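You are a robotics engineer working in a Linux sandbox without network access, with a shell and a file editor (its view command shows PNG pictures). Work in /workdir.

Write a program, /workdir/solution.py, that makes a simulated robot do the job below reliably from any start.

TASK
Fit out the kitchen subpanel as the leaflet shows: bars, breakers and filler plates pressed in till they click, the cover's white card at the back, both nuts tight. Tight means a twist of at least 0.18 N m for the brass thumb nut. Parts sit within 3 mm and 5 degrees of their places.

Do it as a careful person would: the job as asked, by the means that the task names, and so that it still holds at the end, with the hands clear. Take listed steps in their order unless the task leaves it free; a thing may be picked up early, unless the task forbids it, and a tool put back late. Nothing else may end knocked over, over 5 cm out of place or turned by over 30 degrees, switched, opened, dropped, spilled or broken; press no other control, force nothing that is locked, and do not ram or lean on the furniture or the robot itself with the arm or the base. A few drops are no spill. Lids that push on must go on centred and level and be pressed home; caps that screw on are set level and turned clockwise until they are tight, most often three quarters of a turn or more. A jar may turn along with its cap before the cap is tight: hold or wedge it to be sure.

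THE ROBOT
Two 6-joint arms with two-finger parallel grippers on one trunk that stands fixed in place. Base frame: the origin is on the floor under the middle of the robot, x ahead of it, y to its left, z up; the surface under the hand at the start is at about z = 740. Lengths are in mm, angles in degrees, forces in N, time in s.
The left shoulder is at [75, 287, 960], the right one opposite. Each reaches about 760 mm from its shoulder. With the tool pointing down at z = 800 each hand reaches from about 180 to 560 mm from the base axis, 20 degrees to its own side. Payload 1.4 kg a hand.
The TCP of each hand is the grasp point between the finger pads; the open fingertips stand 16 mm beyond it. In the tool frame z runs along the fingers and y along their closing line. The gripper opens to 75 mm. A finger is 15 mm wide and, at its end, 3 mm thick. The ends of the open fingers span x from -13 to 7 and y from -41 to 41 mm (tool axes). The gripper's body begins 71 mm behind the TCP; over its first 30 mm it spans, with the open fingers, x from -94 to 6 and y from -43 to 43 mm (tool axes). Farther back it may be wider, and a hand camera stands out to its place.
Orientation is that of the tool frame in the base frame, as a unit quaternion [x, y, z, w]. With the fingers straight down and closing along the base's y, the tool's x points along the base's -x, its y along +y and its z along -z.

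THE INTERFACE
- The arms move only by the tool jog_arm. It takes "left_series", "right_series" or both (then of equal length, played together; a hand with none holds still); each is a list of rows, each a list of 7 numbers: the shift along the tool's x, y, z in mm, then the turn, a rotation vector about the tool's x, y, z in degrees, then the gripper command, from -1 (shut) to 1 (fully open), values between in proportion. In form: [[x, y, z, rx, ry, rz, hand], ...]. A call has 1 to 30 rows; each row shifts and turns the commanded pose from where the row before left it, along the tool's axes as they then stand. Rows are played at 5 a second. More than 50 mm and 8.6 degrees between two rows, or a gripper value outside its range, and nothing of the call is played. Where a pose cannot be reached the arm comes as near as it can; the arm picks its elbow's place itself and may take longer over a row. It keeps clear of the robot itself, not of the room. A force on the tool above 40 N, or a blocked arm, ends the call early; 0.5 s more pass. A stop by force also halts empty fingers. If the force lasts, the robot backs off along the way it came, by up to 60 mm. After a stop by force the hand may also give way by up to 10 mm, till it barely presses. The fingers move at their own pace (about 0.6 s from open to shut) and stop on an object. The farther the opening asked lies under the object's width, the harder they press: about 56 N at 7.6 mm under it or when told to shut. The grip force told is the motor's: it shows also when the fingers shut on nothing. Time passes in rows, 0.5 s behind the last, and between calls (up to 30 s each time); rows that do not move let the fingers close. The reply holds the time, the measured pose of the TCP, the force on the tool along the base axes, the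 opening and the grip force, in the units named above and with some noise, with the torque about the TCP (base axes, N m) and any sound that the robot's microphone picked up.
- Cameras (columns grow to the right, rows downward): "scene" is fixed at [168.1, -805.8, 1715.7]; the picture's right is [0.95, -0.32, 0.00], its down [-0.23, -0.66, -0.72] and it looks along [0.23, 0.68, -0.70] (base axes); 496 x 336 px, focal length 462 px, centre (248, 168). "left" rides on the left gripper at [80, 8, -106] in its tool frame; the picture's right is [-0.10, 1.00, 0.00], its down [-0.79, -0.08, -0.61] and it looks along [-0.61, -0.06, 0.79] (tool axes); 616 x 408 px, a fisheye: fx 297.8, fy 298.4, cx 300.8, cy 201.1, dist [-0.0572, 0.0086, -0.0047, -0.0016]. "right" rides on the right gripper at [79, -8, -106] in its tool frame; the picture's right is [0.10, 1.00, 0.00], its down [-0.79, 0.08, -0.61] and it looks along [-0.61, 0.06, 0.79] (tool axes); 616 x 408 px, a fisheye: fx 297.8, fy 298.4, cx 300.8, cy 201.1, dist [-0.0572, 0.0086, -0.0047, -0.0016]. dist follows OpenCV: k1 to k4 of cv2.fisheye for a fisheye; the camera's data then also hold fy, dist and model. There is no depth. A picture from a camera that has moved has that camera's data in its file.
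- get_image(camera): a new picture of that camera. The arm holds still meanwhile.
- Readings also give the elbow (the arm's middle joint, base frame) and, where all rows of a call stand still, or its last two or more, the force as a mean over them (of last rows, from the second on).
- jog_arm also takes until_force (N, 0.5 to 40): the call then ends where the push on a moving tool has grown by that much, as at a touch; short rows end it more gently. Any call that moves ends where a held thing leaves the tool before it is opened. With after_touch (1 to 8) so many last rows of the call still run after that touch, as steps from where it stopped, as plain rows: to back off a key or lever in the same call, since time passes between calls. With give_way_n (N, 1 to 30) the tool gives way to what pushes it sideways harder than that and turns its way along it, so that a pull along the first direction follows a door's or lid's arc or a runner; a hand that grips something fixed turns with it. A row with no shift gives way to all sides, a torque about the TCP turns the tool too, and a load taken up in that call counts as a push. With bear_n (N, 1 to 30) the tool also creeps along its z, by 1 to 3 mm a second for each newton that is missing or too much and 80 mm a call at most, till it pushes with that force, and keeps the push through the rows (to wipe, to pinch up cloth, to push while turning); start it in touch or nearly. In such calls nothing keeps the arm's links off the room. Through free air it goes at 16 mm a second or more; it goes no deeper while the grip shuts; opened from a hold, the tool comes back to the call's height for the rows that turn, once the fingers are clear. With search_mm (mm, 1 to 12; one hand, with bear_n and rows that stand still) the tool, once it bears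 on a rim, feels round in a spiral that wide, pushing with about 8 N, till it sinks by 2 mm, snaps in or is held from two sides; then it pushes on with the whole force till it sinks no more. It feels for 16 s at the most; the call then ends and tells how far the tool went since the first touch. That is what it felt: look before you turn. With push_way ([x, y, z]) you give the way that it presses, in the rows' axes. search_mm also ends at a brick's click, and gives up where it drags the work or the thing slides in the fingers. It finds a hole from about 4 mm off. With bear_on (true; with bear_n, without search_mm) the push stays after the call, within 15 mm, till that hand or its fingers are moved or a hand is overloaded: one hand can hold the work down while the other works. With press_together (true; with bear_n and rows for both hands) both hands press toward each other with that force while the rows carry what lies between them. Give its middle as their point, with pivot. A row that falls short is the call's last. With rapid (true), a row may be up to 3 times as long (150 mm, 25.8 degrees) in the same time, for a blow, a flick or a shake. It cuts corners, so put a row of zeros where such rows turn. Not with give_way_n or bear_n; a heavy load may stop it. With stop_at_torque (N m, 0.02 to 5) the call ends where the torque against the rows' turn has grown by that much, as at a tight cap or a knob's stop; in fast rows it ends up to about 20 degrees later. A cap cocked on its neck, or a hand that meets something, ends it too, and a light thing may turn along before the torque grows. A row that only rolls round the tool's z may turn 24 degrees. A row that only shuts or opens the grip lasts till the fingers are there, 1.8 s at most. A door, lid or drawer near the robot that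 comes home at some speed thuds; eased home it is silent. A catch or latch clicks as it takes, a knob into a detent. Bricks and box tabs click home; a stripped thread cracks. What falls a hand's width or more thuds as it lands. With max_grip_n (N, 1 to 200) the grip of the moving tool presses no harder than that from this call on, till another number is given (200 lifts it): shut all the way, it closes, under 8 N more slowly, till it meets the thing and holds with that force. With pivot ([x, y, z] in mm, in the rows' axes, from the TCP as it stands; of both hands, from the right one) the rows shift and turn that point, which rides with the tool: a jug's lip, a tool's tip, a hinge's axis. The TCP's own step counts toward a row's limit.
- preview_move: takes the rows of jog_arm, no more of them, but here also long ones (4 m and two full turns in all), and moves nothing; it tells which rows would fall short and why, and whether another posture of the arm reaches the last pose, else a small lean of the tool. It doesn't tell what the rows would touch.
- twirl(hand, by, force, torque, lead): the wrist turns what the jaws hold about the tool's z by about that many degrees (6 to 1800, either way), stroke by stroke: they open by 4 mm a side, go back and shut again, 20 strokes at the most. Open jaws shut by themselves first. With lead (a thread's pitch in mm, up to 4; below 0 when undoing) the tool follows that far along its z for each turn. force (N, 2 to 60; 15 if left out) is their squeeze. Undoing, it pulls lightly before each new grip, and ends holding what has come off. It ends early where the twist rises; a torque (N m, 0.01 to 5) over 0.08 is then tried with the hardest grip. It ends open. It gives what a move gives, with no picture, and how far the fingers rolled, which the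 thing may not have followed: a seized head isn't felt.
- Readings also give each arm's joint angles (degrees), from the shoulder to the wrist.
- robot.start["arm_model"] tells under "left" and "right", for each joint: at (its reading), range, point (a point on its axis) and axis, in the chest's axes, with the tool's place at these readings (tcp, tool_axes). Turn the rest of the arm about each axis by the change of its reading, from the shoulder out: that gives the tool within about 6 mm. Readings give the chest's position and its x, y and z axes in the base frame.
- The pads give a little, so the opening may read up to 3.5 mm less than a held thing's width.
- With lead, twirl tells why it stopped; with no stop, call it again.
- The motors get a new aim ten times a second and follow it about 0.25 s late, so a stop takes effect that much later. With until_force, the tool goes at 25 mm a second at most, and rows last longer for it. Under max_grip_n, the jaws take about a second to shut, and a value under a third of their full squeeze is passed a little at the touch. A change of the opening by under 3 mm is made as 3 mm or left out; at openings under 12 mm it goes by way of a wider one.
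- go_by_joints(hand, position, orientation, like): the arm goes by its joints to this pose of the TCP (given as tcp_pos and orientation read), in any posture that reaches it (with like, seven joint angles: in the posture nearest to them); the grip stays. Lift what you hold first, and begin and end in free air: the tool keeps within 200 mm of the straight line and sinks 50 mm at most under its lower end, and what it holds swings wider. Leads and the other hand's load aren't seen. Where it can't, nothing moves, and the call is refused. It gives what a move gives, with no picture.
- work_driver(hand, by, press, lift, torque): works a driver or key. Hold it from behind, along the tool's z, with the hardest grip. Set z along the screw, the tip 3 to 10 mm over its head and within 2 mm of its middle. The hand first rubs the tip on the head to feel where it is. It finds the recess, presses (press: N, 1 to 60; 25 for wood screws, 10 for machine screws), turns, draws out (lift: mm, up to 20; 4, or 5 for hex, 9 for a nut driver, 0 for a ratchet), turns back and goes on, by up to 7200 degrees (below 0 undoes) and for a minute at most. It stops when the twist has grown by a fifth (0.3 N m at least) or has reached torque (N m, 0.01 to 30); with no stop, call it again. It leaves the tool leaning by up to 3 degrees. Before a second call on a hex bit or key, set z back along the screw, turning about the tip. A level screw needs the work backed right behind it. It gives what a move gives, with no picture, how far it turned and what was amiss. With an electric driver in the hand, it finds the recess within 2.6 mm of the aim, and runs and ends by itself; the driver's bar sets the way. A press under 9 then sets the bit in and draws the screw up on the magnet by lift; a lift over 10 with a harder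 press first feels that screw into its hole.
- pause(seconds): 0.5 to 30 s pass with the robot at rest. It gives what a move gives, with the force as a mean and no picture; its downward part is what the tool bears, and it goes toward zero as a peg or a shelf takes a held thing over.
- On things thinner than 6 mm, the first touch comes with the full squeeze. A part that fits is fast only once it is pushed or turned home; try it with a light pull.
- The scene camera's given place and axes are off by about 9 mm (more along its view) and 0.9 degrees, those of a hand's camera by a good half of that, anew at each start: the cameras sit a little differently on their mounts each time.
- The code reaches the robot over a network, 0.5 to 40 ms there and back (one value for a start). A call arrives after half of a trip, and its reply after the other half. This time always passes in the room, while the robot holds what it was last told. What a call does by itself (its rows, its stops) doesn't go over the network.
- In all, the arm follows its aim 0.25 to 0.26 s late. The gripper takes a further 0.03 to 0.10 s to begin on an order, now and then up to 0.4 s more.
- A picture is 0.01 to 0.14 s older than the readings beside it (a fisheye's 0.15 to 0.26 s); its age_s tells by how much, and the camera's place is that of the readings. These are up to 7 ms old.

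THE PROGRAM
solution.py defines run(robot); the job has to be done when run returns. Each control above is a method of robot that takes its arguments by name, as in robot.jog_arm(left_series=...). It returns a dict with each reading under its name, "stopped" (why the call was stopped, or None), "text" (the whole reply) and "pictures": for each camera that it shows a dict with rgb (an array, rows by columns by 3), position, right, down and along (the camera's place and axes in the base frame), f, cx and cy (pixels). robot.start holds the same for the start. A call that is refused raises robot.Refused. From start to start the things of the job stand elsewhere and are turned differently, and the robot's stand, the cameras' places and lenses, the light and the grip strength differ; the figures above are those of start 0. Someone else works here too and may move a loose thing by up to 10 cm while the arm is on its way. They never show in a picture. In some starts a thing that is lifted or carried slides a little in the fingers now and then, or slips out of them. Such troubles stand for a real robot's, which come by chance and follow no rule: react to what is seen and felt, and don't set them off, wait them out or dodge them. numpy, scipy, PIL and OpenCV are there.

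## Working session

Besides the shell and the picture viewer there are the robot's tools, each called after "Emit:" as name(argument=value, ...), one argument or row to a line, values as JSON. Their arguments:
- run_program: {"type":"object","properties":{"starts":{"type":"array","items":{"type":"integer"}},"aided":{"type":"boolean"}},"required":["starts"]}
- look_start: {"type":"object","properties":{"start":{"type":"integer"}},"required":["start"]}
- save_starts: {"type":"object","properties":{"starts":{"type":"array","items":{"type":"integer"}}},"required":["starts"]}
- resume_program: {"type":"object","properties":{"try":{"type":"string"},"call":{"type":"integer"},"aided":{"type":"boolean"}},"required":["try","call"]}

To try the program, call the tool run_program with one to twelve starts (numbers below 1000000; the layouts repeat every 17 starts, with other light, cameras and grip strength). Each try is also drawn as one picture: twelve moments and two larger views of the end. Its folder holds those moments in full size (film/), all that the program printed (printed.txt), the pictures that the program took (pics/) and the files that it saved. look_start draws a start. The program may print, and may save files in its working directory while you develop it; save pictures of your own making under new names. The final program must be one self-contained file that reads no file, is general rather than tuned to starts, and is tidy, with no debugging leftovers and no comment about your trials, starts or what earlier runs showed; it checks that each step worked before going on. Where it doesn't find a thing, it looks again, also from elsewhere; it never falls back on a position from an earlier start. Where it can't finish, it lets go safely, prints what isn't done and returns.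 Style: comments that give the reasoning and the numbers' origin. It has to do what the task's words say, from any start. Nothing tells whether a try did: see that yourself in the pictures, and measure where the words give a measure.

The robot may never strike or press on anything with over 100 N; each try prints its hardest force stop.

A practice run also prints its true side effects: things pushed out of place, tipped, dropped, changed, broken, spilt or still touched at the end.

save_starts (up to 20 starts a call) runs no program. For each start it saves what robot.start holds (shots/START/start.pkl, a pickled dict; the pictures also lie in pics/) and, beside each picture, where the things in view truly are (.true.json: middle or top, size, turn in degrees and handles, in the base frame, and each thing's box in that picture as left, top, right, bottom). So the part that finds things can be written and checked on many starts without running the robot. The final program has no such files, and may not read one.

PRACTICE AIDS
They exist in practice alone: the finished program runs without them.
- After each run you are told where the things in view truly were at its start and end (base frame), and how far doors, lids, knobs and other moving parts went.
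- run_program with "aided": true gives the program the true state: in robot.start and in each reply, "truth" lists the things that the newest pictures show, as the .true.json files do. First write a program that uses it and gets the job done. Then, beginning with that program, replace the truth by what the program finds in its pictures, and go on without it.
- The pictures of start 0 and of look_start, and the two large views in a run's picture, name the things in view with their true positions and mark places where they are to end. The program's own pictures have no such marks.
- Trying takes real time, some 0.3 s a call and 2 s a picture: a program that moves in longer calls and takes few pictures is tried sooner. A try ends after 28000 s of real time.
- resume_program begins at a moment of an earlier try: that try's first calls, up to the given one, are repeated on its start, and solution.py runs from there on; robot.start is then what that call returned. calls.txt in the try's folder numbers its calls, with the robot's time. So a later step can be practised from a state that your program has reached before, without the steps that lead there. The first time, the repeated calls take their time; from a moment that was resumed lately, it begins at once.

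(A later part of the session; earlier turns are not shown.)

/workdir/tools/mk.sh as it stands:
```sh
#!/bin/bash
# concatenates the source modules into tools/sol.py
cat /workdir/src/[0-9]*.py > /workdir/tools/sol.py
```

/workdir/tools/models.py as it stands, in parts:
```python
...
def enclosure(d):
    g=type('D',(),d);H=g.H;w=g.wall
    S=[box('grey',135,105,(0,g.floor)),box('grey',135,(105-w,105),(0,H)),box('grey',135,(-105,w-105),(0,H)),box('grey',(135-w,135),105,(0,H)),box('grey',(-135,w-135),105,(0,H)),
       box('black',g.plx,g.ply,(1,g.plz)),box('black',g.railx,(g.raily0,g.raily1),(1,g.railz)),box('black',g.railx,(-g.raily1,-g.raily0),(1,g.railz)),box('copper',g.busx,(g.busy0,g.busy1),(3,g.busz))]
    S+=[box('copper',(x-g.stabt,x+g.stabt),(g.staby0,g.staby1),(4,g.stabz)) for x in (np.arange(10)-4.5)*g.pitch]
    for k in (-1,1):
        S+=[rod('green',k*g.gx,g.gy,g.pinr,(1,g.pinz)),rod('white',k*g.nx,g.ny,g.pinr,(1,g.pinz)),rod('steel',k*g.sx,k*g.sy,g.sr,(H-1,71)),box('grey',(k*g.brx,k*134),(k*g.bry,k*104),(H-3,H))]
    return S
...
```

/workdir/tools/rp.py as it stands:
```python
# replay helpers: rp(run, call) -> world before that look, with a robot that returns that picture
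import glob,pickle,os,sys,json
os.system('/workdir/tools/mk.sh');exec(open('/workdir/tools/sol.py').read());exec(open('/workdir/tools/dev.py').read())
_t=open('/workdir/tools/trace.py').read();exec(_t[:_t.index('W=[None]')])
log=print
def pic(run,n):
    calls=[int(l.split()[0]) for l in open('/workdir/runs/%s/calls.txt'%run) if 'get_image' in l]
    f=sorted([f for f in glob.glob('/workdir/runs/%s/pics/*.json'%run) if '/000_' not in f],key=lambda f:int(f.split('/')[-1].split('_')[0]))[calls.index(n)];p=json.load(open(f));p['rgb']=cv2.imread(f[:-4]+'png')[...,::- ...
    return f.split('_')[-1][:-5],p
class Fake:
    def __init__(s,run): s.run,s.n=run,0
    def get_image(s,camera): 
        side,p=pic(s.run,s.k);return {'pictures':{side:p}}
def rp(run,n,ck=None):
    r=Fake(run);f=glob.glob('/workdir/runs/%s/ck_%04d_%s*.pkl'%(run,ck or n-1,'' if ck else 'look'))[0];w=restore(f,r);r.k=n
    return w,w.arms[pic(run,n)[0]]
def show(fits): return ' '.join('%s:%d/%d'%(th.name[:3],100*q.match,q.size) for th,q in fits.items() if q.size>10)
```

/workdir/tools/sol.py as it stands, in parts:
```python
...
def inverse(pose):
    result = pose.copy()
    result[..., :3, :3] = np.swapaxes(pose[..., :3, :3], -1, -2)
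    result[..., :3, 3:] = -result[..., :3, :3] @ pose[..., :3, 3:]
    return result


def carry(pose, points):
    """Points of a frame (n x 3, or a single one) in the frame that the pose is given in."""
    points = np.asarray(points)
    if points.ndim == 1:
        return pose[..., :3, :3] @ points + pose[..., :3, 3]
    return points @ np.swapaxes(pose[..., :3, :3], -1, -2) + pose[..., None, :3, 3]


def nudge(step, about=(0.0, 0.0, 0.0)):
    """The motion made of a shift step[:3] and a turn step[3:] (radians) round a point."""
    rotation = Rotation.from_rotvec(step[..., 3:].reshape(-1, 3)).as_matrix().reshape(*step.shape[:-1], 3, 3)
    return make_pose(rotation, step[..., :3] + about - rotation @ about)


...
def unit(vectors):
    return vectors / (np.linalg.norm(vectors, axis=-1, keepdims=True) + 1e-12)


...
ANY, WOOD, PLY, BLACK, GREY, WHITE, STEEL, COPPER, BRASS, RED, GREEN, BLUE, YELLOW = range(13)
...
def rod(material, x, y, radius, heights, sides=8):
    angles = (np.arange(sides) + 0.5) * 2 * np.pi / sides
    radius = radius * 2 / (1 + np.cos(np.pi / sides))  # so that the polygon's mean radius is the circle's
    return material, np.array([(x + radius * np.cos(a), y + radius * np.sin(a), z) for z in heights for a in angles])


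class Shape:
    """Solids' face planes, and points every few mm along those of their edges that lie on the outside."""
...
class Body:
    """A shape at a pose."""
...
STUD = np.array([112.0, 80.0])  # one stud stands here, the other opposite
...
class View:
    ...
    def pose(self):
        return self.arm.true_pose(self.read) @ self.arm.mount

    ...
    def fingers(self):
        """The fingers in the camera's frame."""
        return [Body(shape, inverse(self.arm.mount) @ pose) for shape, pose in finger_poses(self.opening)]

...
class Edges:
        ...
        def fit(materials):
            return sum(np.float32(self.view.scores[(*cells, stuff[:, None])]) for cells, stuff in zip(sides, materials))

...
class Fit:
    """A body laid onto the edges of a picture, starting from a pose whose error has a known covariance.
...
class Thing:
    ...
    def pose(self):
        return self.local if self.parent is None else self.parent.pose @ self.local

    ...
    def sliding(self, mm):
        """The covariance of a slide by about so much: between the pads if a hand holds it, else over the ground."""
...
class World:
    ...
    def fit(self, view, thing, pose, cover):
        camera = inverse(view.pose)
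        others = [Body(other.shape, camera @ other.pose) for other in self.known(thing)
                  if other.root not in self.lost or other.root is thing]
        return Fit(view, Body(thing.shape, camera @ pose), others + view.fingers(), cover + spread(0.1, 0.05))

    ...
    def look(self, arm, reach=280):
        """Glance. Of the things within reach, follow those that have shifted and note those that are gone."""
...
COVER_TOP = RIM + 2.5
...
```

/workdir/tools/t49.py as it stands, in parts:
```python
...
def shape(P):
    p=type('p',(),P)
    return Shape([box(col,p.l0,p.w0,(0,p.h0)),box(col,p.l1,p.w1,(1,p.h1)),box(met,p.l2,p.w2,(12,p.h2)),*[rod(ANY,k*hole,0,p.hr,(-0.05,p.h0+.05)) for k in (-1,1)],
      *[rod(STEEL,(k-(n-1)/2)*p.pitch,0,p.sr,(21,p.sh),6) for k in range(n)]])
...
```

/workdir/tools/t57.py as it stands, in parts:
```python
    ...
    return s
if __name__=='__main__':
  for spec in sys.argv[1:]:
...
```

View /workdir/v/a.png

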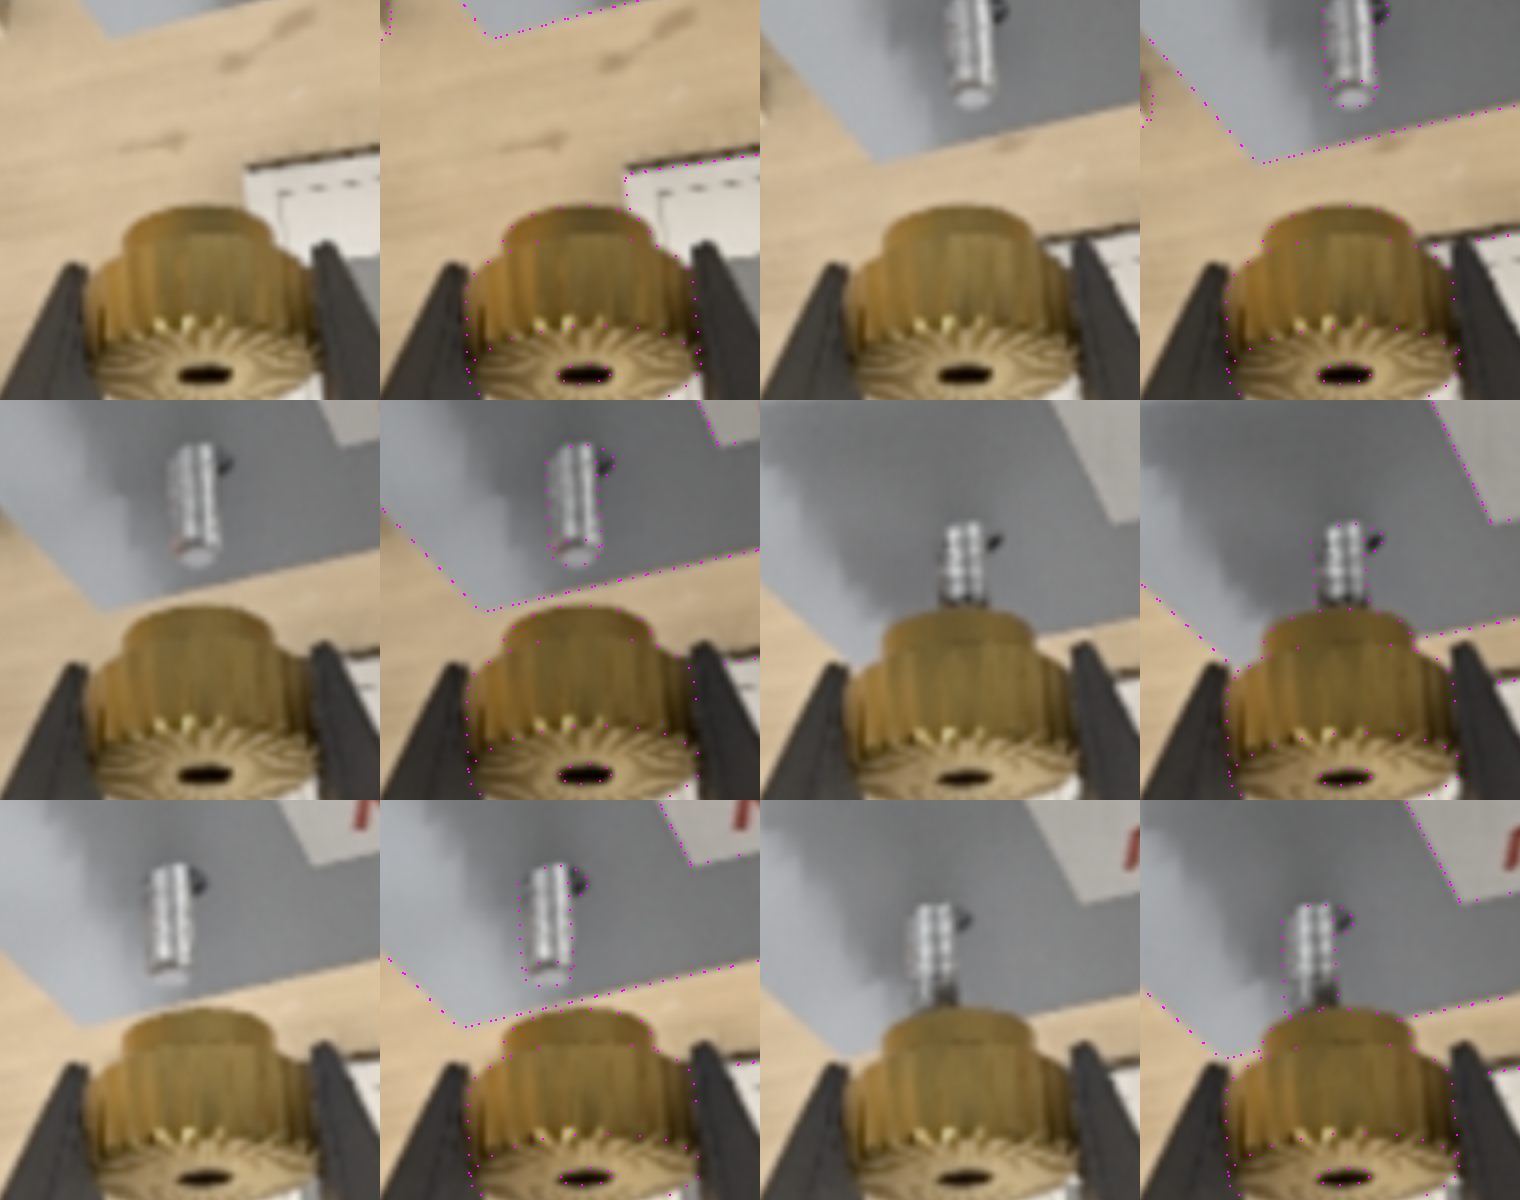

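```bash
cd /workdir/tools; cat > t64.py <<'E'
# nut bias: at the look after the successful push the nut is on the stud's axis
exec(open('rp.py').read())
import re
def cases():
  for run in sorted(os.listdir('/workdir/runs')):
    if run[:3] not in ('027','029','030','032') : continue
    L=open('/workdir/runs/%s/log.txt'%run).read().split('\n')
    for i,l in enumerate(L):
        if l.startswith('  stroke'):
            j=i
            while j>0 and not L[j].startswith('  insert') and not L[j].startswith('  stroke' if j<i else 'xx'): j-=1
            if not L[j].startswith('  insert'): continue
            looks=[int(x.split()[1]) for x in L[j:i] if x.startswith('    look') and ' rel' in x]
            k=j
            while not L[k].startswith('  took'): k-=1
            first=[int(x.split()[1]) for x in L[k-3:k] if x.startswith('    look') and 'hand' in x]
            yield run,looks,first[0] if first else None
if __name__=='__main__':
  out=[]
  for run,looks,first in cases():
    try:
        w0,a0=rp(run,first);prior=a0.held.local
        w,arm=rp(run,looks[-1]);w.look(arm)
    except Exception as e: print(run,'err',repr(e)[:60]);continue
    th=arm.held;E=w.enclosure.pose;v=w.view
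    stud=min([carry(E,(*(k*STUD),COVER_TOP+9)) for k in (-1,1)],key=lambda p:np.linalg.norm(p-th.middle))
    los=unit(th.middle-v.pose[:3,3]);h=unit(los*(1,1,0));side=np.cross((0,0,1),h)
    f=w.fit(v,th,th.pose,th.sliding(5));free=th.pose@nudge(f.step,th.shape.middle)
    g=lambda P:[(carry(P,(0,0,3))-stud)@h,(carry(P,(0,0,3))-stud)@side]
    sd=np.sqrt(los@th.pose[:3,:3]@np.linalg.inv(f.information+np.linalg.inv(th.sliding(20)))[:3,:3]@th.pose[:3,:3].T@los)
    r=[np.degrees(np.arccos(-los[2])),len(looks),*g(th.pose),*g(free),*g(arm.pose@prior),carry(inverse(E),th.pose[:3,3])[2]-COVER_TOP,sd]
    out.append(r);print(run,looks[-1],'inc%.0f n%d belief %.1f %.1f free %.1f %.1f prior %.1f %.1f h%.1f sd%.2f'%tuple(r),flush=True)
  out=np.array(out);s=out[:,0]>55;print(out[s].mean(0),out[s].std(0),out[~s].mean(0),out[~s].std(0),sep='\n')
E
OMP_NUM_THREADS=1 timeout 550 python3 t64.py
```

```text
027_start0 568 inc23 n5 belief 1.0 -0.1 free 1.1 -0.3 prior -0.2 -0.4 h6.4 sd0.64
027_start0 617 inc84 n4 belief 1.8 0.5 free -1.0 0.7 prior 1.9 0.4 h6.0 sd1.08
027_start1 331 inc62 n5 belief -2.4 0.2 free -4.3 0.1 prior 1.2 0.2 h7.1 sd0.54
027_start1 427 inc64 n6 belief -0.9 0.6 free -4.1 0.4 prior 1.5 0.5 h6.7 sd0.55
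027_start2 798 inc28 n4 belief 0.4 0.1 free 0.1 0.0 prior 0.0 -0.0 h6.0 sd0.67
027_start2 894 inc36 n4 belief -1.2 0.2 free -2.9 0.3 prior -0.3 0.1 h6.0 sd0.69
027_start4 612 inc75 n19 belief -1.9 -0.1 free -5.3 -0.2 prior 0.2 -0.2 h7.8 sd0.76
027_start4 740 inc34 n5 belief -1.3 -0.2 free -1.6 -0.2 prior 1.9 0.2 h7.1 sd0.70
027_start7 878 inc8 n6 belief -0.2 -0.3 free -1.4 0.1 prior -0.3 0.3 h4.7 sd0.97
027_start7 974 inc84 n4 belief 0.6 -0.2 free 1.5 -0.3 prior 0.2 -0.2 h5.7 sd1.23
027_start8 503 inc78 n10 belief 1.2 0.1 free -4.0 0.4 prior 2.7 0.3 h6.1 sd0.72
027_start8 652 inc65 n10 belief -0.9 -0.1 free -4.2 -0.0 prior 0.8 -0.1 h6.3 sd0.63
029_start10 465 inc64 n5 belief -2.0 -0.3 free -3.9 -0.3 prior -0.2 -0.4 h6.0 sd0.68
029_start10 646 inc34 n4 belief 1.1 0.1 free 1.7 0.0 prior 1.0 0.2 h4.0 sd0.58
029_start11 470 inc64 n5 belief -0.3 -0.0 free -3.8 0.1 prior 1.4 0.1 h7.1 sd0.70
029_start11 646 inc36 n4 belief 1.5 0.9 free -1.2 0.6 prior 0.7 0.8 h4.9 sd0.79
029_start12 425 inc53 n4 belief 0.1 -0.1 free -2.7 -0.2 prior 2.6 0.3 h6.0 sd0.66
029_start12 544 inc14 n4 belief 0.3 0.7 free 0.2 0.7 prior 0.7 1.1 h4.8 sd0.60
029_start15 485 inc15 n4 belief 1.1 0.0 free -0.1 -0.2 prior 1.8 0.1 h3.6 sd0.55
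029_start15 601 inc34 n4 belief 0.2 0.2 free -0.3 0.1 prior -0.4 0.3 h5.3 sd0.72
029_start16 694 inc34 n5 belief 1.0 -0.7 free -0.3 -0.8 prior 1.3 -0.8 h5.8 sd0.66
029_start16 823 inc23 n9 belief 2.2 -0.5 free 2.5 -0.5 prior 0.8 -0.2 h1.7 sd0.56
029_start9 693 inc23 n4 belief 1.6 0.0 free 2.6 0.1 prior -0.1 0.0 h3.3 sd0.65
029_start9 810 inc32 n4 belief -0.1 0.1 free -0.4 0.0 prior 1.5 0.4 h6.7 sd0.89
030_start17 612 inc37 n5 belief -1.2 -0.2 free -0.6 -0.2 prior -0.8 -0.2 h8.5 sd0.90
030_start17 815 inc28 n7 belief 0.7 -0.4 free 1.0 -0.5 prior 0.4 -0.1 h4.2 sd0.70
030_start20 690 inc16 n11 belief 0.5 0.1 free 0.9 -0.2 prior 1.5 0.6 h6.6 sd0.69
030_start20 792 inc26 n4 belief -0.2 -0.7 free -1.9 -0.4 prior -0.6 -0.6 h5.7 sd0.64
030_start23 470 inc36 n4 belief -0.9 0.1 free -2.2 -0.1 prior -0.5 0.1 h7.6 sd0.81
030_start23 585 inc22 n12 belief 1.9 -0.0 free -1.0 0.2 prior 1.6 -0.3 h1.8 sd0.90
030_start25 683 inc75 n20 belief -2.8 0.2 free -4.6 0.2 prior 0.5 0.1 h7.2 sd0.64
030_start25 806 inc64 n5 belief -0.6 -0.2 free -3.9 -0.1 prior 1.7 -0.2 h6.1 sd0.65
030_start31 571 inc72 n9 belief -1.0 0.3 free -5.0 0.2 prior 0.7 0.7 h5.9 sd0.59
030_start31 741 inc32 n5 belief -0.7 -0.1 free -0.8 -0.2 prior -0.1 0.3 h5.6 sd0.70
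032_start51 628 inc34 n7 belief 0.6 0.1 free 0.4 0.1 prior -0.0 0.3 h5.0 sd0.73
032_start51 806 inc24 n4 belief 0.3 -0.2 free -0.7 -0.3 prior -0.0 0.3 h5.3 sd0.62
032_start53 372 inc24 n4 belief -0.9 0.5 free -0.7 0.5 prior -0.1 0.7 h6.9 sd0.64
032_start53 463 inc36 n4 belief -0.1 0.1 free -3.1 0.4 prior 1.2 0.2 h5.0 sd0.68
032_start54 607 inc16 n9 belief 1.2 0.2 free 0.9 0.0 prior 1.3 0.3 h5.2 sd0.67
032_start54 732 inc26 n9 belief 2.1 -0.4 free 3.2 -0.4 prior 0.3 -0.3 h3.6 sd0.70
032_start56 499 inc15 n4 belief 0.5 0.4 free 2.3 0.6 prior 2.3 0.8 h6.3 sd0.99
032_start56 596 inc23 n4 belief 1.4 0.1 free 2.2 0.1 prior 0.8 -0.3 h2.9 sd0.70
032_start58 652 inc6 n5 belief -0.0 -0.1 free -0.9 0.3 prior 1.1 -0.4 h4.9 sd1.01
032_start58 830 inc14 n25 belief 1.3 0.9 free -0.4 0.7 prior 1.2 0.5 h4.3 sd1.85
032_start59 545 inc78 n4 belief 0.1 0.7 free -3.9 0.6 prior 0.7 0.3 h6.3 sd0.70
032_start59 1313 inc63 n15 belief -2.4 0.2 free -5.6 0.1 prior -2.3 -0.1 h7.0 sd0.61
032_start62 500 inc35 n4 belief -0.2 0.1 free -1.4 0.0 prior -0.6 -0.2 h6.0 sd0.68
032_start62 624 inc63 n17 belief -0.6 -0.5 free -4.5 -0.1 prior -0.5 -0.3 h6.0 sd0.64
032_start63 406 inc55 n9 belief -1.1 -0.0 free -3.3 -0.1 prior 1.1 0.3 h6.6 sd0.63
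032_start63 501 inc73 n4 belief -1.6 -0.5 free -3.9 -0.5 prior 0.5 -0.1 h6.4 sd0.70
032_start64 706 inc79 n5 belief 0.1 0.2 free -4.2 0.1 prior 1.6 0.5 h5.9 sd0.68
[71.   8.6 -0.8  0.1 -3.8  0.1  0.7  0.1  6.4  0.7]
[7.6 5.5 1.3 0.3 1.6 0.3 1.1 0.3 0.6 0.2]
[27.4  6.1  0.4  0.  -0.3  0.   0.6  0.1  5.3  0.8]
[10.9  4.   1.   0.4  1.7  0.4  0.9  0.4  1.5  0.2]
```

```bash
cd /workdir/tools; cat > t65.py <<'E'
exec(open('t64.py').read().split("if __name__")[0])
C=[]
for run,looks,first in cases():
    w,arm=rp(run,looks[-1]);w.look(arm);th=arm.held;E=w.enclosure.pose;v=w.view
    stud=min([carry(E,(*(k*STUD),COVER_TOP)) for k in (-1,1)],key=lambda p:np.linalg.norm(p-th.middle))
    cam=inverse(v.pose);v.fingers_=v.fingers()
    C.append((v,cam@th.pose,carry(cam,stud),cam[:3,2],th.sliding(5),[Body(o.shape,cam@o.pose) for o in (w.cover,)]+v.fingers()))
def ev(p,H=5.5,verbose=False):
    S=Shape([rod(BRASS,0,0,p[0],(0,p[1]+1),16),rod(BRASS,0,0,p[2],(p[1],p[3]),24),rod(BLACK,0,0,p[4],(-.05,p[3]+.05))]);R=[]
    for v,P,stud,up,cov,oth in C:
        f=Fit(v,Body(S,P),oth,cov);Q=P@nudge(f.step,S.middle);foot=carry(Q,(0,0,3));los=unit(foot);d=foot-stud-up*(H+3)
        inc=np.degrees(np.arccos(-los@up));perp=unit(up-los*(los@up));R.append((inc,f.match,d@los,d@perp))
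    R=np.array(R);s=R[:,0]>50
    print(np.round(p,2).tolist(),'side m%.3f los %.1f±%.1f perp %.1f | top m%.3f los %.1f±%.1f perp %.1f'%tuple(x for g in (s,~s) for x in (R[g,1].mean(),np.median(R[g,2]),R[g,2].std(),np.median(R[g,3]))),flush=True)
    return R
p0=np.array([8.5,6,12.6,16,2.9]);ev(p0)
for k,d in enumerate((.4,.6,.4,.6,.3)):
    for s in (-1,1): p=p0.copy();p[k]+=s*d;ev(p)
for p in ([9,6,13,16,3],[9,6,13,16.5,3],[9,7,13,16,3],[8.8,6,13,16,3]): ev(np.array(p))
E
OMP_NUM_THREADS=1 timeout 570 python3 t65.py
```

```text
[8.5, 6.0, 12.6, 16.0, 2.9] side m0.647 los -4.6±1.6 perp 0.2 | top m0.547 los -0.5±2.6 perp 0.1
[8.1, 6.0, 12.6, 16.0, 2.9] side m0.624 los -5.9±1.7 perp 0.2 | top m0.547 los -0.5±2.6 perp 0.1
[8.9, 6.0, 12.6, 16.0, 2.9] side m0.652 los -2.8±1.7 perp 0.4 | top m0.545 los -0.5±2.6 perp 0.1
[8.5, 5.4, 12.6, 16.0, 2.9] side m0.641 los -4.0±0.8 perp 0.3 | top m0.547 los -0.0±2.5 perp 0.4
[8.5, 6.6, 12.6, 16.0, 2.9] side m0.614 los -3.5±1.6 perp 0.2 | top m0.547 los -0.8±2.9 perp 0.0
[8.5, 6.0, 12.2, 16.0, 2.9] side m0.646 los -5.3±1.8 perp 0.2 | top m0.552 los -3.5±2.4 perp 0.2
[8.5, 6.0, 13.0, 16.0, 2.9] side m0.628 los -4.0±1.3 perp 0.3 | top m0.537 los 3.0±2.3 perp 0.1
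[8.5, 6.0, 12.6, 15.4, 2.9] side m0.619 los -5.6±1.9 perp 0.5 | top m0.548 los -1.5±2.9 perp 0.3
[8.5, 6.0, 12.6, 16.6, 2.9] side m0.661 los -1.6±0.9 perp 0.0 | top m0.542 los 0.9±2.4 perp -0.1
[8.5, 6.0, 12.6, 16.0, 2.6] side m0.643 los -4.3±1.6 perp 0.3 | top m0.521 los 0.1±2.4 perp 0.2
[8.5, 6.0, 12.6, 16.0, 3.2] side m0.645 los -4.7±1.7 perp 0.2 | top m0.569 los -1.1±3.0 perp 0.1
[9, 6, 13, 16, 3] side m0.646 los -1.5±1.6 perp 0.4 | top m0.543 los 2.2±2.4 perp 0.1
[9.0, 6.0, 13.0, 16.5, 3.0] side m0.665 los 0.2±1.1 perp 0.2 | top m0.545 los 3.1±2.5 perp -0.0
[9, 7, 13, 16, 3] side m0.595 los 0.3±1.4 perp 0.4 | top m0.541 los 1.5±2.7 perp 0.0
[8.8, 6.0, 13.0, 16.0, 3.0] side m0.645 los -2.7±1.3 perp 0.3 | top m0.543 los 2.2±2.5 perp 0.1
```

```bash
cd /workdir/tools; python3 - <<'E'
t=open('t65.py').read();t=t[:t.index('p0=np')]
t+='''
for p in ([8.9,6,12.6,16.6,3.1],[8.9,5.6,12.6,16.6,3.1],[8.9,6,12.6,17,3.1],[8.6,6,12.6,17,3.1],[8.9,6.4,12.6,17,3.1],[9.2,6,12.6,16.5,3.1],[8.8,6,12.5,16.7,3.2],[8.8,6,12.5,16.7,3.4],[8.8,6,12.7,16.7,3.2],[9,6,12.5,16.5,3.2]): ev(np.array(p))
'''
open('t66.py','w').write(t)
E
OMP_NUM_THREADS=1 timeout 570 python3 t66.py; cd ..; grep -v "^    look" runs/032_start61/log.txt | sed -n '/INSTALL green/,$p' | cut -c1-170 | head -70
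```

```text
[8.9, 6.0, 12.6, 16.6, 3.1] side m0.668 los -0.1±0.7 perp 0.2 | top m0.564 los -0.0±2.5 perp 0.0
[8.9, 5.6, 12.6, 16.6, 3.1] side m0.659 los 0.1±0.6 perp 0.2 | top m0.564 los 0.6±2.6 perp 0.0
[8.9, 6.0, 12.6, 17.0, 3.1] side m0.659 los 2.3±0.8 perp 0.1 | top m0.557 los 1.0±2.4 perp -0.1
[8.6, 6.0, 12.6, 17.0, 3.1] side m0.657 los 1.0±0.9 perp -0.0 | top m0.557 los 1.0±2.5 perp -0.1
[8.9, 6.4, 12.6, 17.0, 3.1] side m0.653 los 1.7±1.1 perp 0.0 | top m0.563 los 1.3±2.5 perp -0.1
[9.2, 6.0, 12.6, 16.5, 3.1] side m0.652 los 0.9±1.6 perp 0.4 | top m0.562 los 0.5±2.8 perp -0.1
[8.8, 6.0, 12.5, 16.7, 3.2] side m0.665 los -0.2±0.7 perp 0.1 | top m0.569 los -0.2±2.3 perp -0.1
[8.8, 6.0, 12.5, 16.7, 3.4] side m0.657 los -0.2±0.6 perp 0.1 | top m0.575 los 0.2±2.3 perp -0.0
[8.8, 6.0, 12.7, 16.7, 3.2] side m0.675 los -0.1±0.7 perp 0.1 | top m0.568 los 1.6±2.7 perp 0.0
[9.0, 6.0, 12.5, 16.5, 3.2] side m0.654 los -0.1±1.0 perp 0.3 | top m0.569 los -0.1±2.3 perp -0.0
INSTALL green breaker [303 t482 c130] 366MB
  plan 0.0s green breaker [452.  22. 783.] yaw-91 tilt0 left fam0 tilt10>10 skew0 FINAL
  take [303 t482 c131]
    down [ 0.4 -0.1  0.2  0.3 -0.2 -0.1] [-0.  0.  0.]
      ! 311 stopped in row 5 (left hand): the held thing left the tool; the commanded pose is now the measured one 
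 SETBACK [311 t498 c132] stopped in row 5 (left hand): the held thing left the tool; the commanded pose is now the measured one
  plan 0.0s green breaker [443.  27. 868.] yaw-90 tilt1 left fam-1 tilt10>10 skew0 FINAL
  insert [311 t498 c132] tilt10
 SETBACK [312 t499 c132] the green breaker slipped out of the fingers
 RECOVER [313 t500 c132] ['green breaker']
    follow green breaker
  plan 0.0s green breaker [443.  22. 782.] yaw-90 tilt0 left fam0 tilt10>10 skew0 FINAL
  take [319 t508 c133]
    down [-0.  -0.7  0.4  0.2 -0.2  0.3] [-1.  0.  0.]
      ! 327 stopped in row 5 (left hand): the held thing left the tool; the commanded pose is now the measured one 
 SETBACK [327 t522 c134] stopped in row 5 (left hand): the held thing left the tool; the commanded pose is now the measured one
  plan 0.0s green breaker [439.  25. 870.] yaw-90 tilt1 left fam-1 tilt10>10 skew0 FINAL
  insert [327 t522 c134] tilt10
 SETBACK [328 t523 c134] the green breaker slipped out of the fingers
FAILED INSTALL green breaker
INSTALL blue breaker [329 t524 c134] 366MB
 RECOVER [329 t524 c134] ['green breaker']
  plan 0.0s blue breaker [ 340. -113.  782.] yaw-90 tilt1 left fam0 tilt21>20 skew0 FINAL
  take [335 t532 c136]
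    down [ 0.5 -0.2 -1.3  0.1 -0.  -0. ] [-0.  0.  2.]
  took True w41.7/41.8 [-0.6 -0.   1.   0.1  0.8 -0.2]
  plan 0.0s blue breaker [ 335. -109.  871.] yaw-90 tilt2 left fam-1 tilt20>21 skew0 FINAL
  insert [346 t547 c138] tilt21
      ! 361  heard: snap
    press 24 moved [-0.8  1.  -1.7] [ 0. -0. -3.] True
INSTALL green breaker [365 t572 c142] 366MB
  plan 0.0s green breaker [436.  22. 782.] yaw-91 tilt0 None
   choose True green breaker [436.  21. 782.] yaw-91 tilt0
 SETBACK [371 t584 c144] no way to bring a green breaker to its place
  plan 0.0s green breaker [436.  21. 782.] yaw-91 tilt0 None
      ! 372  left hand out of reach, approached as far as the arm can: row 15 (row 15: joint 4 at its end (1 is at the shoulder); short by 5.0 mm and 4.0 degrees)
   choose True green breaker [435.  21. 782.] yaw-91 tilt0
 SETBACK [377 t595 c146] no way to bring a green breaker to its place
  plan 0.0s green breaker [435.  21. 782.] yaw-91 tilt0 None
   choose True green breaker [436.  21. 782.] yaw-91 tilt0
 SETBACK [383 t608 c149] no way to bring a green breaker to its place
  plan 0.0s green breaker [436.  21. 782.] yaw-91 tilt0 left fam0 tilt20>20 skew0 FINAL
  take [383 t608 c149]
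    down [ 1.  -0.7  0.9  0.5 -0.  -0.1] [-1.  0.  2.]
  took True w41.7/41.8 [-1.4 -0.  -0.9 -0.2 -0.5  0.2]
  plan 0.0s green breaker [433.  22. 875.] yaw-91 tilt1 left fam-1 tilt20>20 skew0 [392.   1. 749.] up1.0
  set_down [392 t622 c150]
    down [-1.2 -0.1 -1.  -0.1 -0.2 -0.1] [ 1. -0.  0.]
  lies green breaker [393.  -0. 782.] yaw24 tilt0 [ 0.2 -0.9  0.   0.1  0.   0.4]
  plan 0.0s green breaker [393.  -0. 782.] yaw24 tilt0 None
   choose True green breaker [392.  -0. 782.] yaw24 tilt0
 SETBACK [410 t654 c156] no way to bring a green breaker to its place
  plan 0.0s green breaker [392.  -0. 782.] yaw24 tilt0 None
   choose True green breaker [392.  -0. 782.] yaw24 tilt0
 SETBACK [416 t667 c159] no way to bring a green breaker to its place
  plan 0.0s green breaker [392.  -0. 782.] yaw24 tilt0 None
   choose True green breaker [392.  -1. 782.] yaw24 tilt0
 SETBACK [422 t680 c161] no way to bring a green breaker to its place
  plan 0.0s green breaker [392.  -1. 782.] yaw24 tilt0 left fam0 tilt20>20 skew0 FINAL
  take [422 t680 c161]
    down [ 0.2  0.6  0.8 -0.3 -0.1  0.2] [-1.  1. -0.]
  took True w41.7/41.8 [-0.2 -0.  -1.5  0.1  0.8 -0.4]
  plan 0.0s green breaker [392.   1. 877.] yaw24 tilt1 left fam-1 tilt20>21 skew0 FINAL
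  insert [433 t700 c165] tilt21
 SETBACK [487 t775 c180] it doesn't go home
  PUT BACK [487 t775 c180]
FAILED INSTALL green breaker
END [495 t790 c180] [(array([-0.6,  0.3,  0.3, -3.1, -0.6, -0.3]), array([ 0. , -0.8])), (array([-0.3,  0.2, -1.5,  3.2, -0.6,  0.5]), array([-0.3, -0.4]))]
```

```bash
cd /workdir; sed -n '/insert \[433/,/SETBACK \[487/p' runs/032_start61/log.txt | sed 's/enc:[0-9/]* //; s/hand\[[^]]*\]//' | cut -c1-170 | head -30; echo; grep -n "force on the tool" -B12 -A6 runs/032_start63/log.txt | cut -c1-190
```

```text
  insert [433 t700 c165] tilt21
    look 435 l d0.9/0.0 gre:58/198  rel[ -6.    1.5 100.9  -0.4  -0.3   0.1] F[ 2. -0. -1.] TRUE[ -6.4   1.4 100. ] -1.0/0
    look 437 l d1.1/0.1 gre:56/195 blu:41/54  rel[ 0.7 -1.4 75.3 -0.2 -0.3 -0.1] F[-1. -0.  0.] TRUE[ 0.  -1.4 75. ] -1.0/0
    look 439 l d2.9/0.5 gre:57/195 blu:47/53  rel[ 1.4 -1.5 72.8 -0.3  0.   0.1] F[-5.  0. -2.] TRUE[-0.9 -1.  70. ] -1.0/0
    look 441 l d2.6/0.4 gre:57/186  rel[-1.1 -0.3 68.  -0.2  0.6  0.1] F[ 2. -0. -0.] TRUE[-0.9 -1.  67. ] -1.0/0
    look 443 l d0.4/0.0 gre:55/183  rel[ 0.1  1.  64.   0.2  0.1 -0.3] F[-0. -0. -0.] TRUE[-0.1  0.8 63. ] -1.0/1
    look 445 l d1.7/0.2 gre:50/98 blu:48/39  rel[ 1.   0.3  8.2  0.2 -1.2 -0.6] F[-0.  0.  8.] TRUE[ 0.4 -0.5  7. ] -1.0/1
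    look 449 l d1.2/0.1 gre:57/197 blu:47/54  rel[ 0.7  0.3 74.9  0.3  0.3  0.1] F[-1.  1. -1.] TRUE[ 0.4 -0.5 74. ] -1.0/1
    look 451 l d1.0/0.1 gre:46/100 blu:44/36  rel[ 0.9 -0.5  8.5  0.3 -0.8  0.1] F[-2. -1.  9.] TRUE[ 0.  -1.4  8. ] 0.0/1
    look 455 l d1.5/0.1 gre:60/198  rel[ 3.1 -2.4 76.4 -0.4 -0.1  0.3] F[ 0. -1. -1.] TRUE[ 2.4 -3.5 76. ] 0.0/0
    look 457 l d1.1/0.1 gre:56/185  rel[ 0.2  0.1 70.   0.1  0.4 -0.1] F[-4.  0. -2.] TRUE[-0.9 -1.  69. ] -1.0/1
    look 459 l d1.3/0.1 gre:51/102 blu:48/37  rel[ 1.4  0.3  8.3  0.  -0.7 -0.4] F[-1. -2.  8.] TRUE[ 0.4 -0.5  8. ] -1.0/1
    look 463 l d0.6/0.0 gre:57/186 red:35/18 yel:45/86  rel[-3.1  2.1 71.9  0.2  1.7  0.6] F[ 1.  0. -1.] TRUE[-2.8  2.1 71. ] 0.0/1
    look 465 l d0.8/0.1 gre:55/184 red:33/16  rel[-1.8  1.2 66.5  0.   0.1  0.1] F[ 0. -1. -1.] TRUE[-1.9  1.6 65. ] -1.0/0
    look 467 l d1.9/0.3 gre:48/105 blu:46/38  rel[ 0.3 -1.7  8.9  0.2 -1.5 -0.5] F[-1. -1.  6.] TRUE[ 0.  -1.4  8. ] -1.0/1
    look 471 l d1.5/0.2 gre:56/196 blu:46/54  rel[ 0.5  0.3 76.   0.  -0.1 -0.1] F[-2.  1. -2.] TRUE[ 0.4 -0.5 75. ] 0.0/0
    look 473 l d0.9/0.1 gre:48/102 blu:41/34  rel[ 1.  -0.7  9.4  0.1 -0.9 -0. ] F[-2. -0.  9.] TRUE[ 0.4 -0.5  8. ] 0.0/1
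    look 477 l d0.4/0.0 gre:58/195  rel[ 2.2 -1.3 75.3  0.1  0.8  0.3] F[-2. -0. -1.] TRUE[ 2.3 -1.3 74. ] 0.0/1
    look 479 l d0.5/0.1 gre:55/184 neu:49/80  rel[-1.3 -0.9 66.6 -0.1  0.7  0.1] F[-0.  1. -2.] TRUE[-1.8 -0.6 65. ] 0.0/1
    look 481 l d0.8/0.1 gre:54/183  rel[ 1.4 -1.6 64.8 -0.5 -0.2  0.3] F[ 2.  0. -1.] TRUE[ 0.9 -1.8 63. ] 0.0/0
    look 483 l d0.8/0.1 gre:57/184  rel[ 1.  -1.6 63.1  0.1 -0.6 -0.2] F[ 0.  0. -1.] TRUE[ 0.9 -1.8 61. ] 0.0/1
    look 485 l d1.3/0.2 gre:49/105 blu:43/34  rel[ 0.2 -2.5  9.1  0.4 -1.1 -0.4] F[-1. -1.  8.] TRUE[ 0.  -1.4  8. ] -1.0/1
 SETBACK [487 t775 c180] it doesn't go home

377-    look 641 l d0.3/0.1 fil:67/76 hand[ 0.6  0.1 -0.2  0.1 -0.2  0.2] rel[ 0.   1.7 25.3  0.4 -0.1  0.1] F[-1. -0. -0.] TRUE[-0.   1.6 25.5] 0.0/1
378-    look 643 l d1.0/0.2 fil:73/73 hand[-0.7 -0.   0.4  0.1  0.2 -0.1] rel[ 0.7 -1.1 21.7 -0.1  0.3  0.1] F[ 0. -0. -0.] TRUE[ 0.7 -1.5 21.5] 0.0/1
379-    look 645 l d3.6/0.3 fil:63/58 hand[-0.  -0.1  0.  -0.   0.7 -0.2] rel[ 0.6  0.   3.7 -0.4  1.1 -0.1] F[-1.  1.  4.] TRUE[-1.1  0.6  1.5] 0.0/1
380-    press 24 moved [-0.  -0.9 -0.3] [-1.  0.  1.] False
381-    press 30 moved [ 0.  -0.1 -0.1] [0. 1. 1.] False
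382-    look 651 l d1.6/0.1 fil:68/73 hand[-0.  -0.   0.1 -0.1 -0.5 -0. ] rel[ 0.4  0.5 25.7 -0.3 -0.4 -0.1] F[ 1. -0.  2.] TRUE[-0.1  0.6 25.5] 0.0/1
383-    look 653 l d0.5/0.1 fil:68/63 hand[ 0.3  0.1 -0.3  0.   0.2  0.1] rel[ 0.4 -2.   5.4 -0.8 -0.1 -0.3] F[-0.  1.  6.] TRUE[-0.4 -2.4  5.5] 0.0/1
384-    press 24 moved [ 0.8  0.1 -0.3] [-1.  0.  0.] False
385-    press 30 moved [ 0.5 -0.3 -0.6] [1. 0. 0.] False
386-    look 659 l d0.8/0.2 fil:68/72 hand[-0.7 -0.   1.  -0.2  0.4  0. ] rel[-0.5 -2.5 31.5 -0.8  0.2 -0.2] F[0. 0. 0.] TRUE[-0.4 -2.4 31.5] 0.0/1
387-    look 661 l d0.7/0.1 blu:49/58 fil:68/73 hand[ 0.  -0.1  0.  -0.2 -0.1 -0.2] rel[ 1.2  0.7 28.1 -0.1  0.2 -0.1] F[-1.  0. -1.] TRUE[ 0.9  0.5 27.5] 0.0/0
388-    look 663 l d0.9/0.1 fil:65/47 hand[ 0.5  0.1 -0.4 -0.   0.2  0.6] rel[ 1.2 -0.6  5.1 -0.4  0.7  0.6] F[-1.  0.  7.] TRUE[ 0.8 -0.5  4.5] 0.0/1
389:      ! 665 stopped in row 9 (left hand): the force on the tool passed its limit at 64 N (the readings are from after the stop); the commanded pose is now the measured one 
390-    press 24 moved [-1.4 -1.7 -2.9] [ 1.  1. -0.] False
391-    press 30 moved [ 0.6 -0.6 -0.6] [1. 0. 2.] False
392-    look 667 l d1.2/0.3 fil:68/43 hand[ 0.4  0.1 -0.7  0.4  0.  -0.2] rel[-0.1  0.9  0.8 -0.2  1.9  0.9] F[1. 0. 2.] TRUE[-1.1  0.6  1.5] 1.0/2
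393-    look 672 l d0.9/0.1  
394-    look 674 l d1.3/0.2  
395-      ! 678  heard: snap
```

```bash
cd /workdir; wc -l src/*.py; cat tools/mk.sh tools/mkd.sh; cat tools/ed.py
```

```text
   162 src/10_geometry.py
   100 src/20_shapes.py
   123 src/30_models.py
   226 src/40_vision.py
   176 src/45_search.py
   133 src/50_belief.py
   237 src/60_arm.py
   308 src/70_world.py
   351 src/80_plan.py
   284 src/85_handle.py
   338 src/90_job.py
  2438 total
#!/bin/bash
# concatenates the source modules into tools/sol.py
cat /workdir/src/[0-9]*.py > /workdir/tools/sol.py
#!/bin/bash
# solution.py = modules + dev tracing (+ extra files)
/workdir/tools/mk.sh; cat /workdir/tools/sol.py /workdir/tools/dev.py /workdir/tools/trace.py "$@" > /workdir/solution.py; python3 -c "exec(open('/workdir/solution.py').read())"
# tiny edit helper: ed(file).rep(old,new).between(start,end,new).save()
class ed:
    def __init__(s,n):
        import glob;s.p=glob.glob('/workdir/src/%s*.py'%n)[0] if n[0].isdigit() else '/workdir/tools/'+n;s.t=open(s.p).read()
    def rep(s,a,b,n=1):
        assert s.t.count(a)>=1 and (n==0 or s.t.count(a)==n),(s.t.count(a),a);s.t=s.t.replace(a,b);return s
    def between(s,a,b,new):
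        i=s.t.index(a);j=s.t.index(b,i+1) if b else len(s.t);s.t=s.t[:i]+new+s.t[j:];return s
    def save(s): open(s.p,'w').write(s.t)
```

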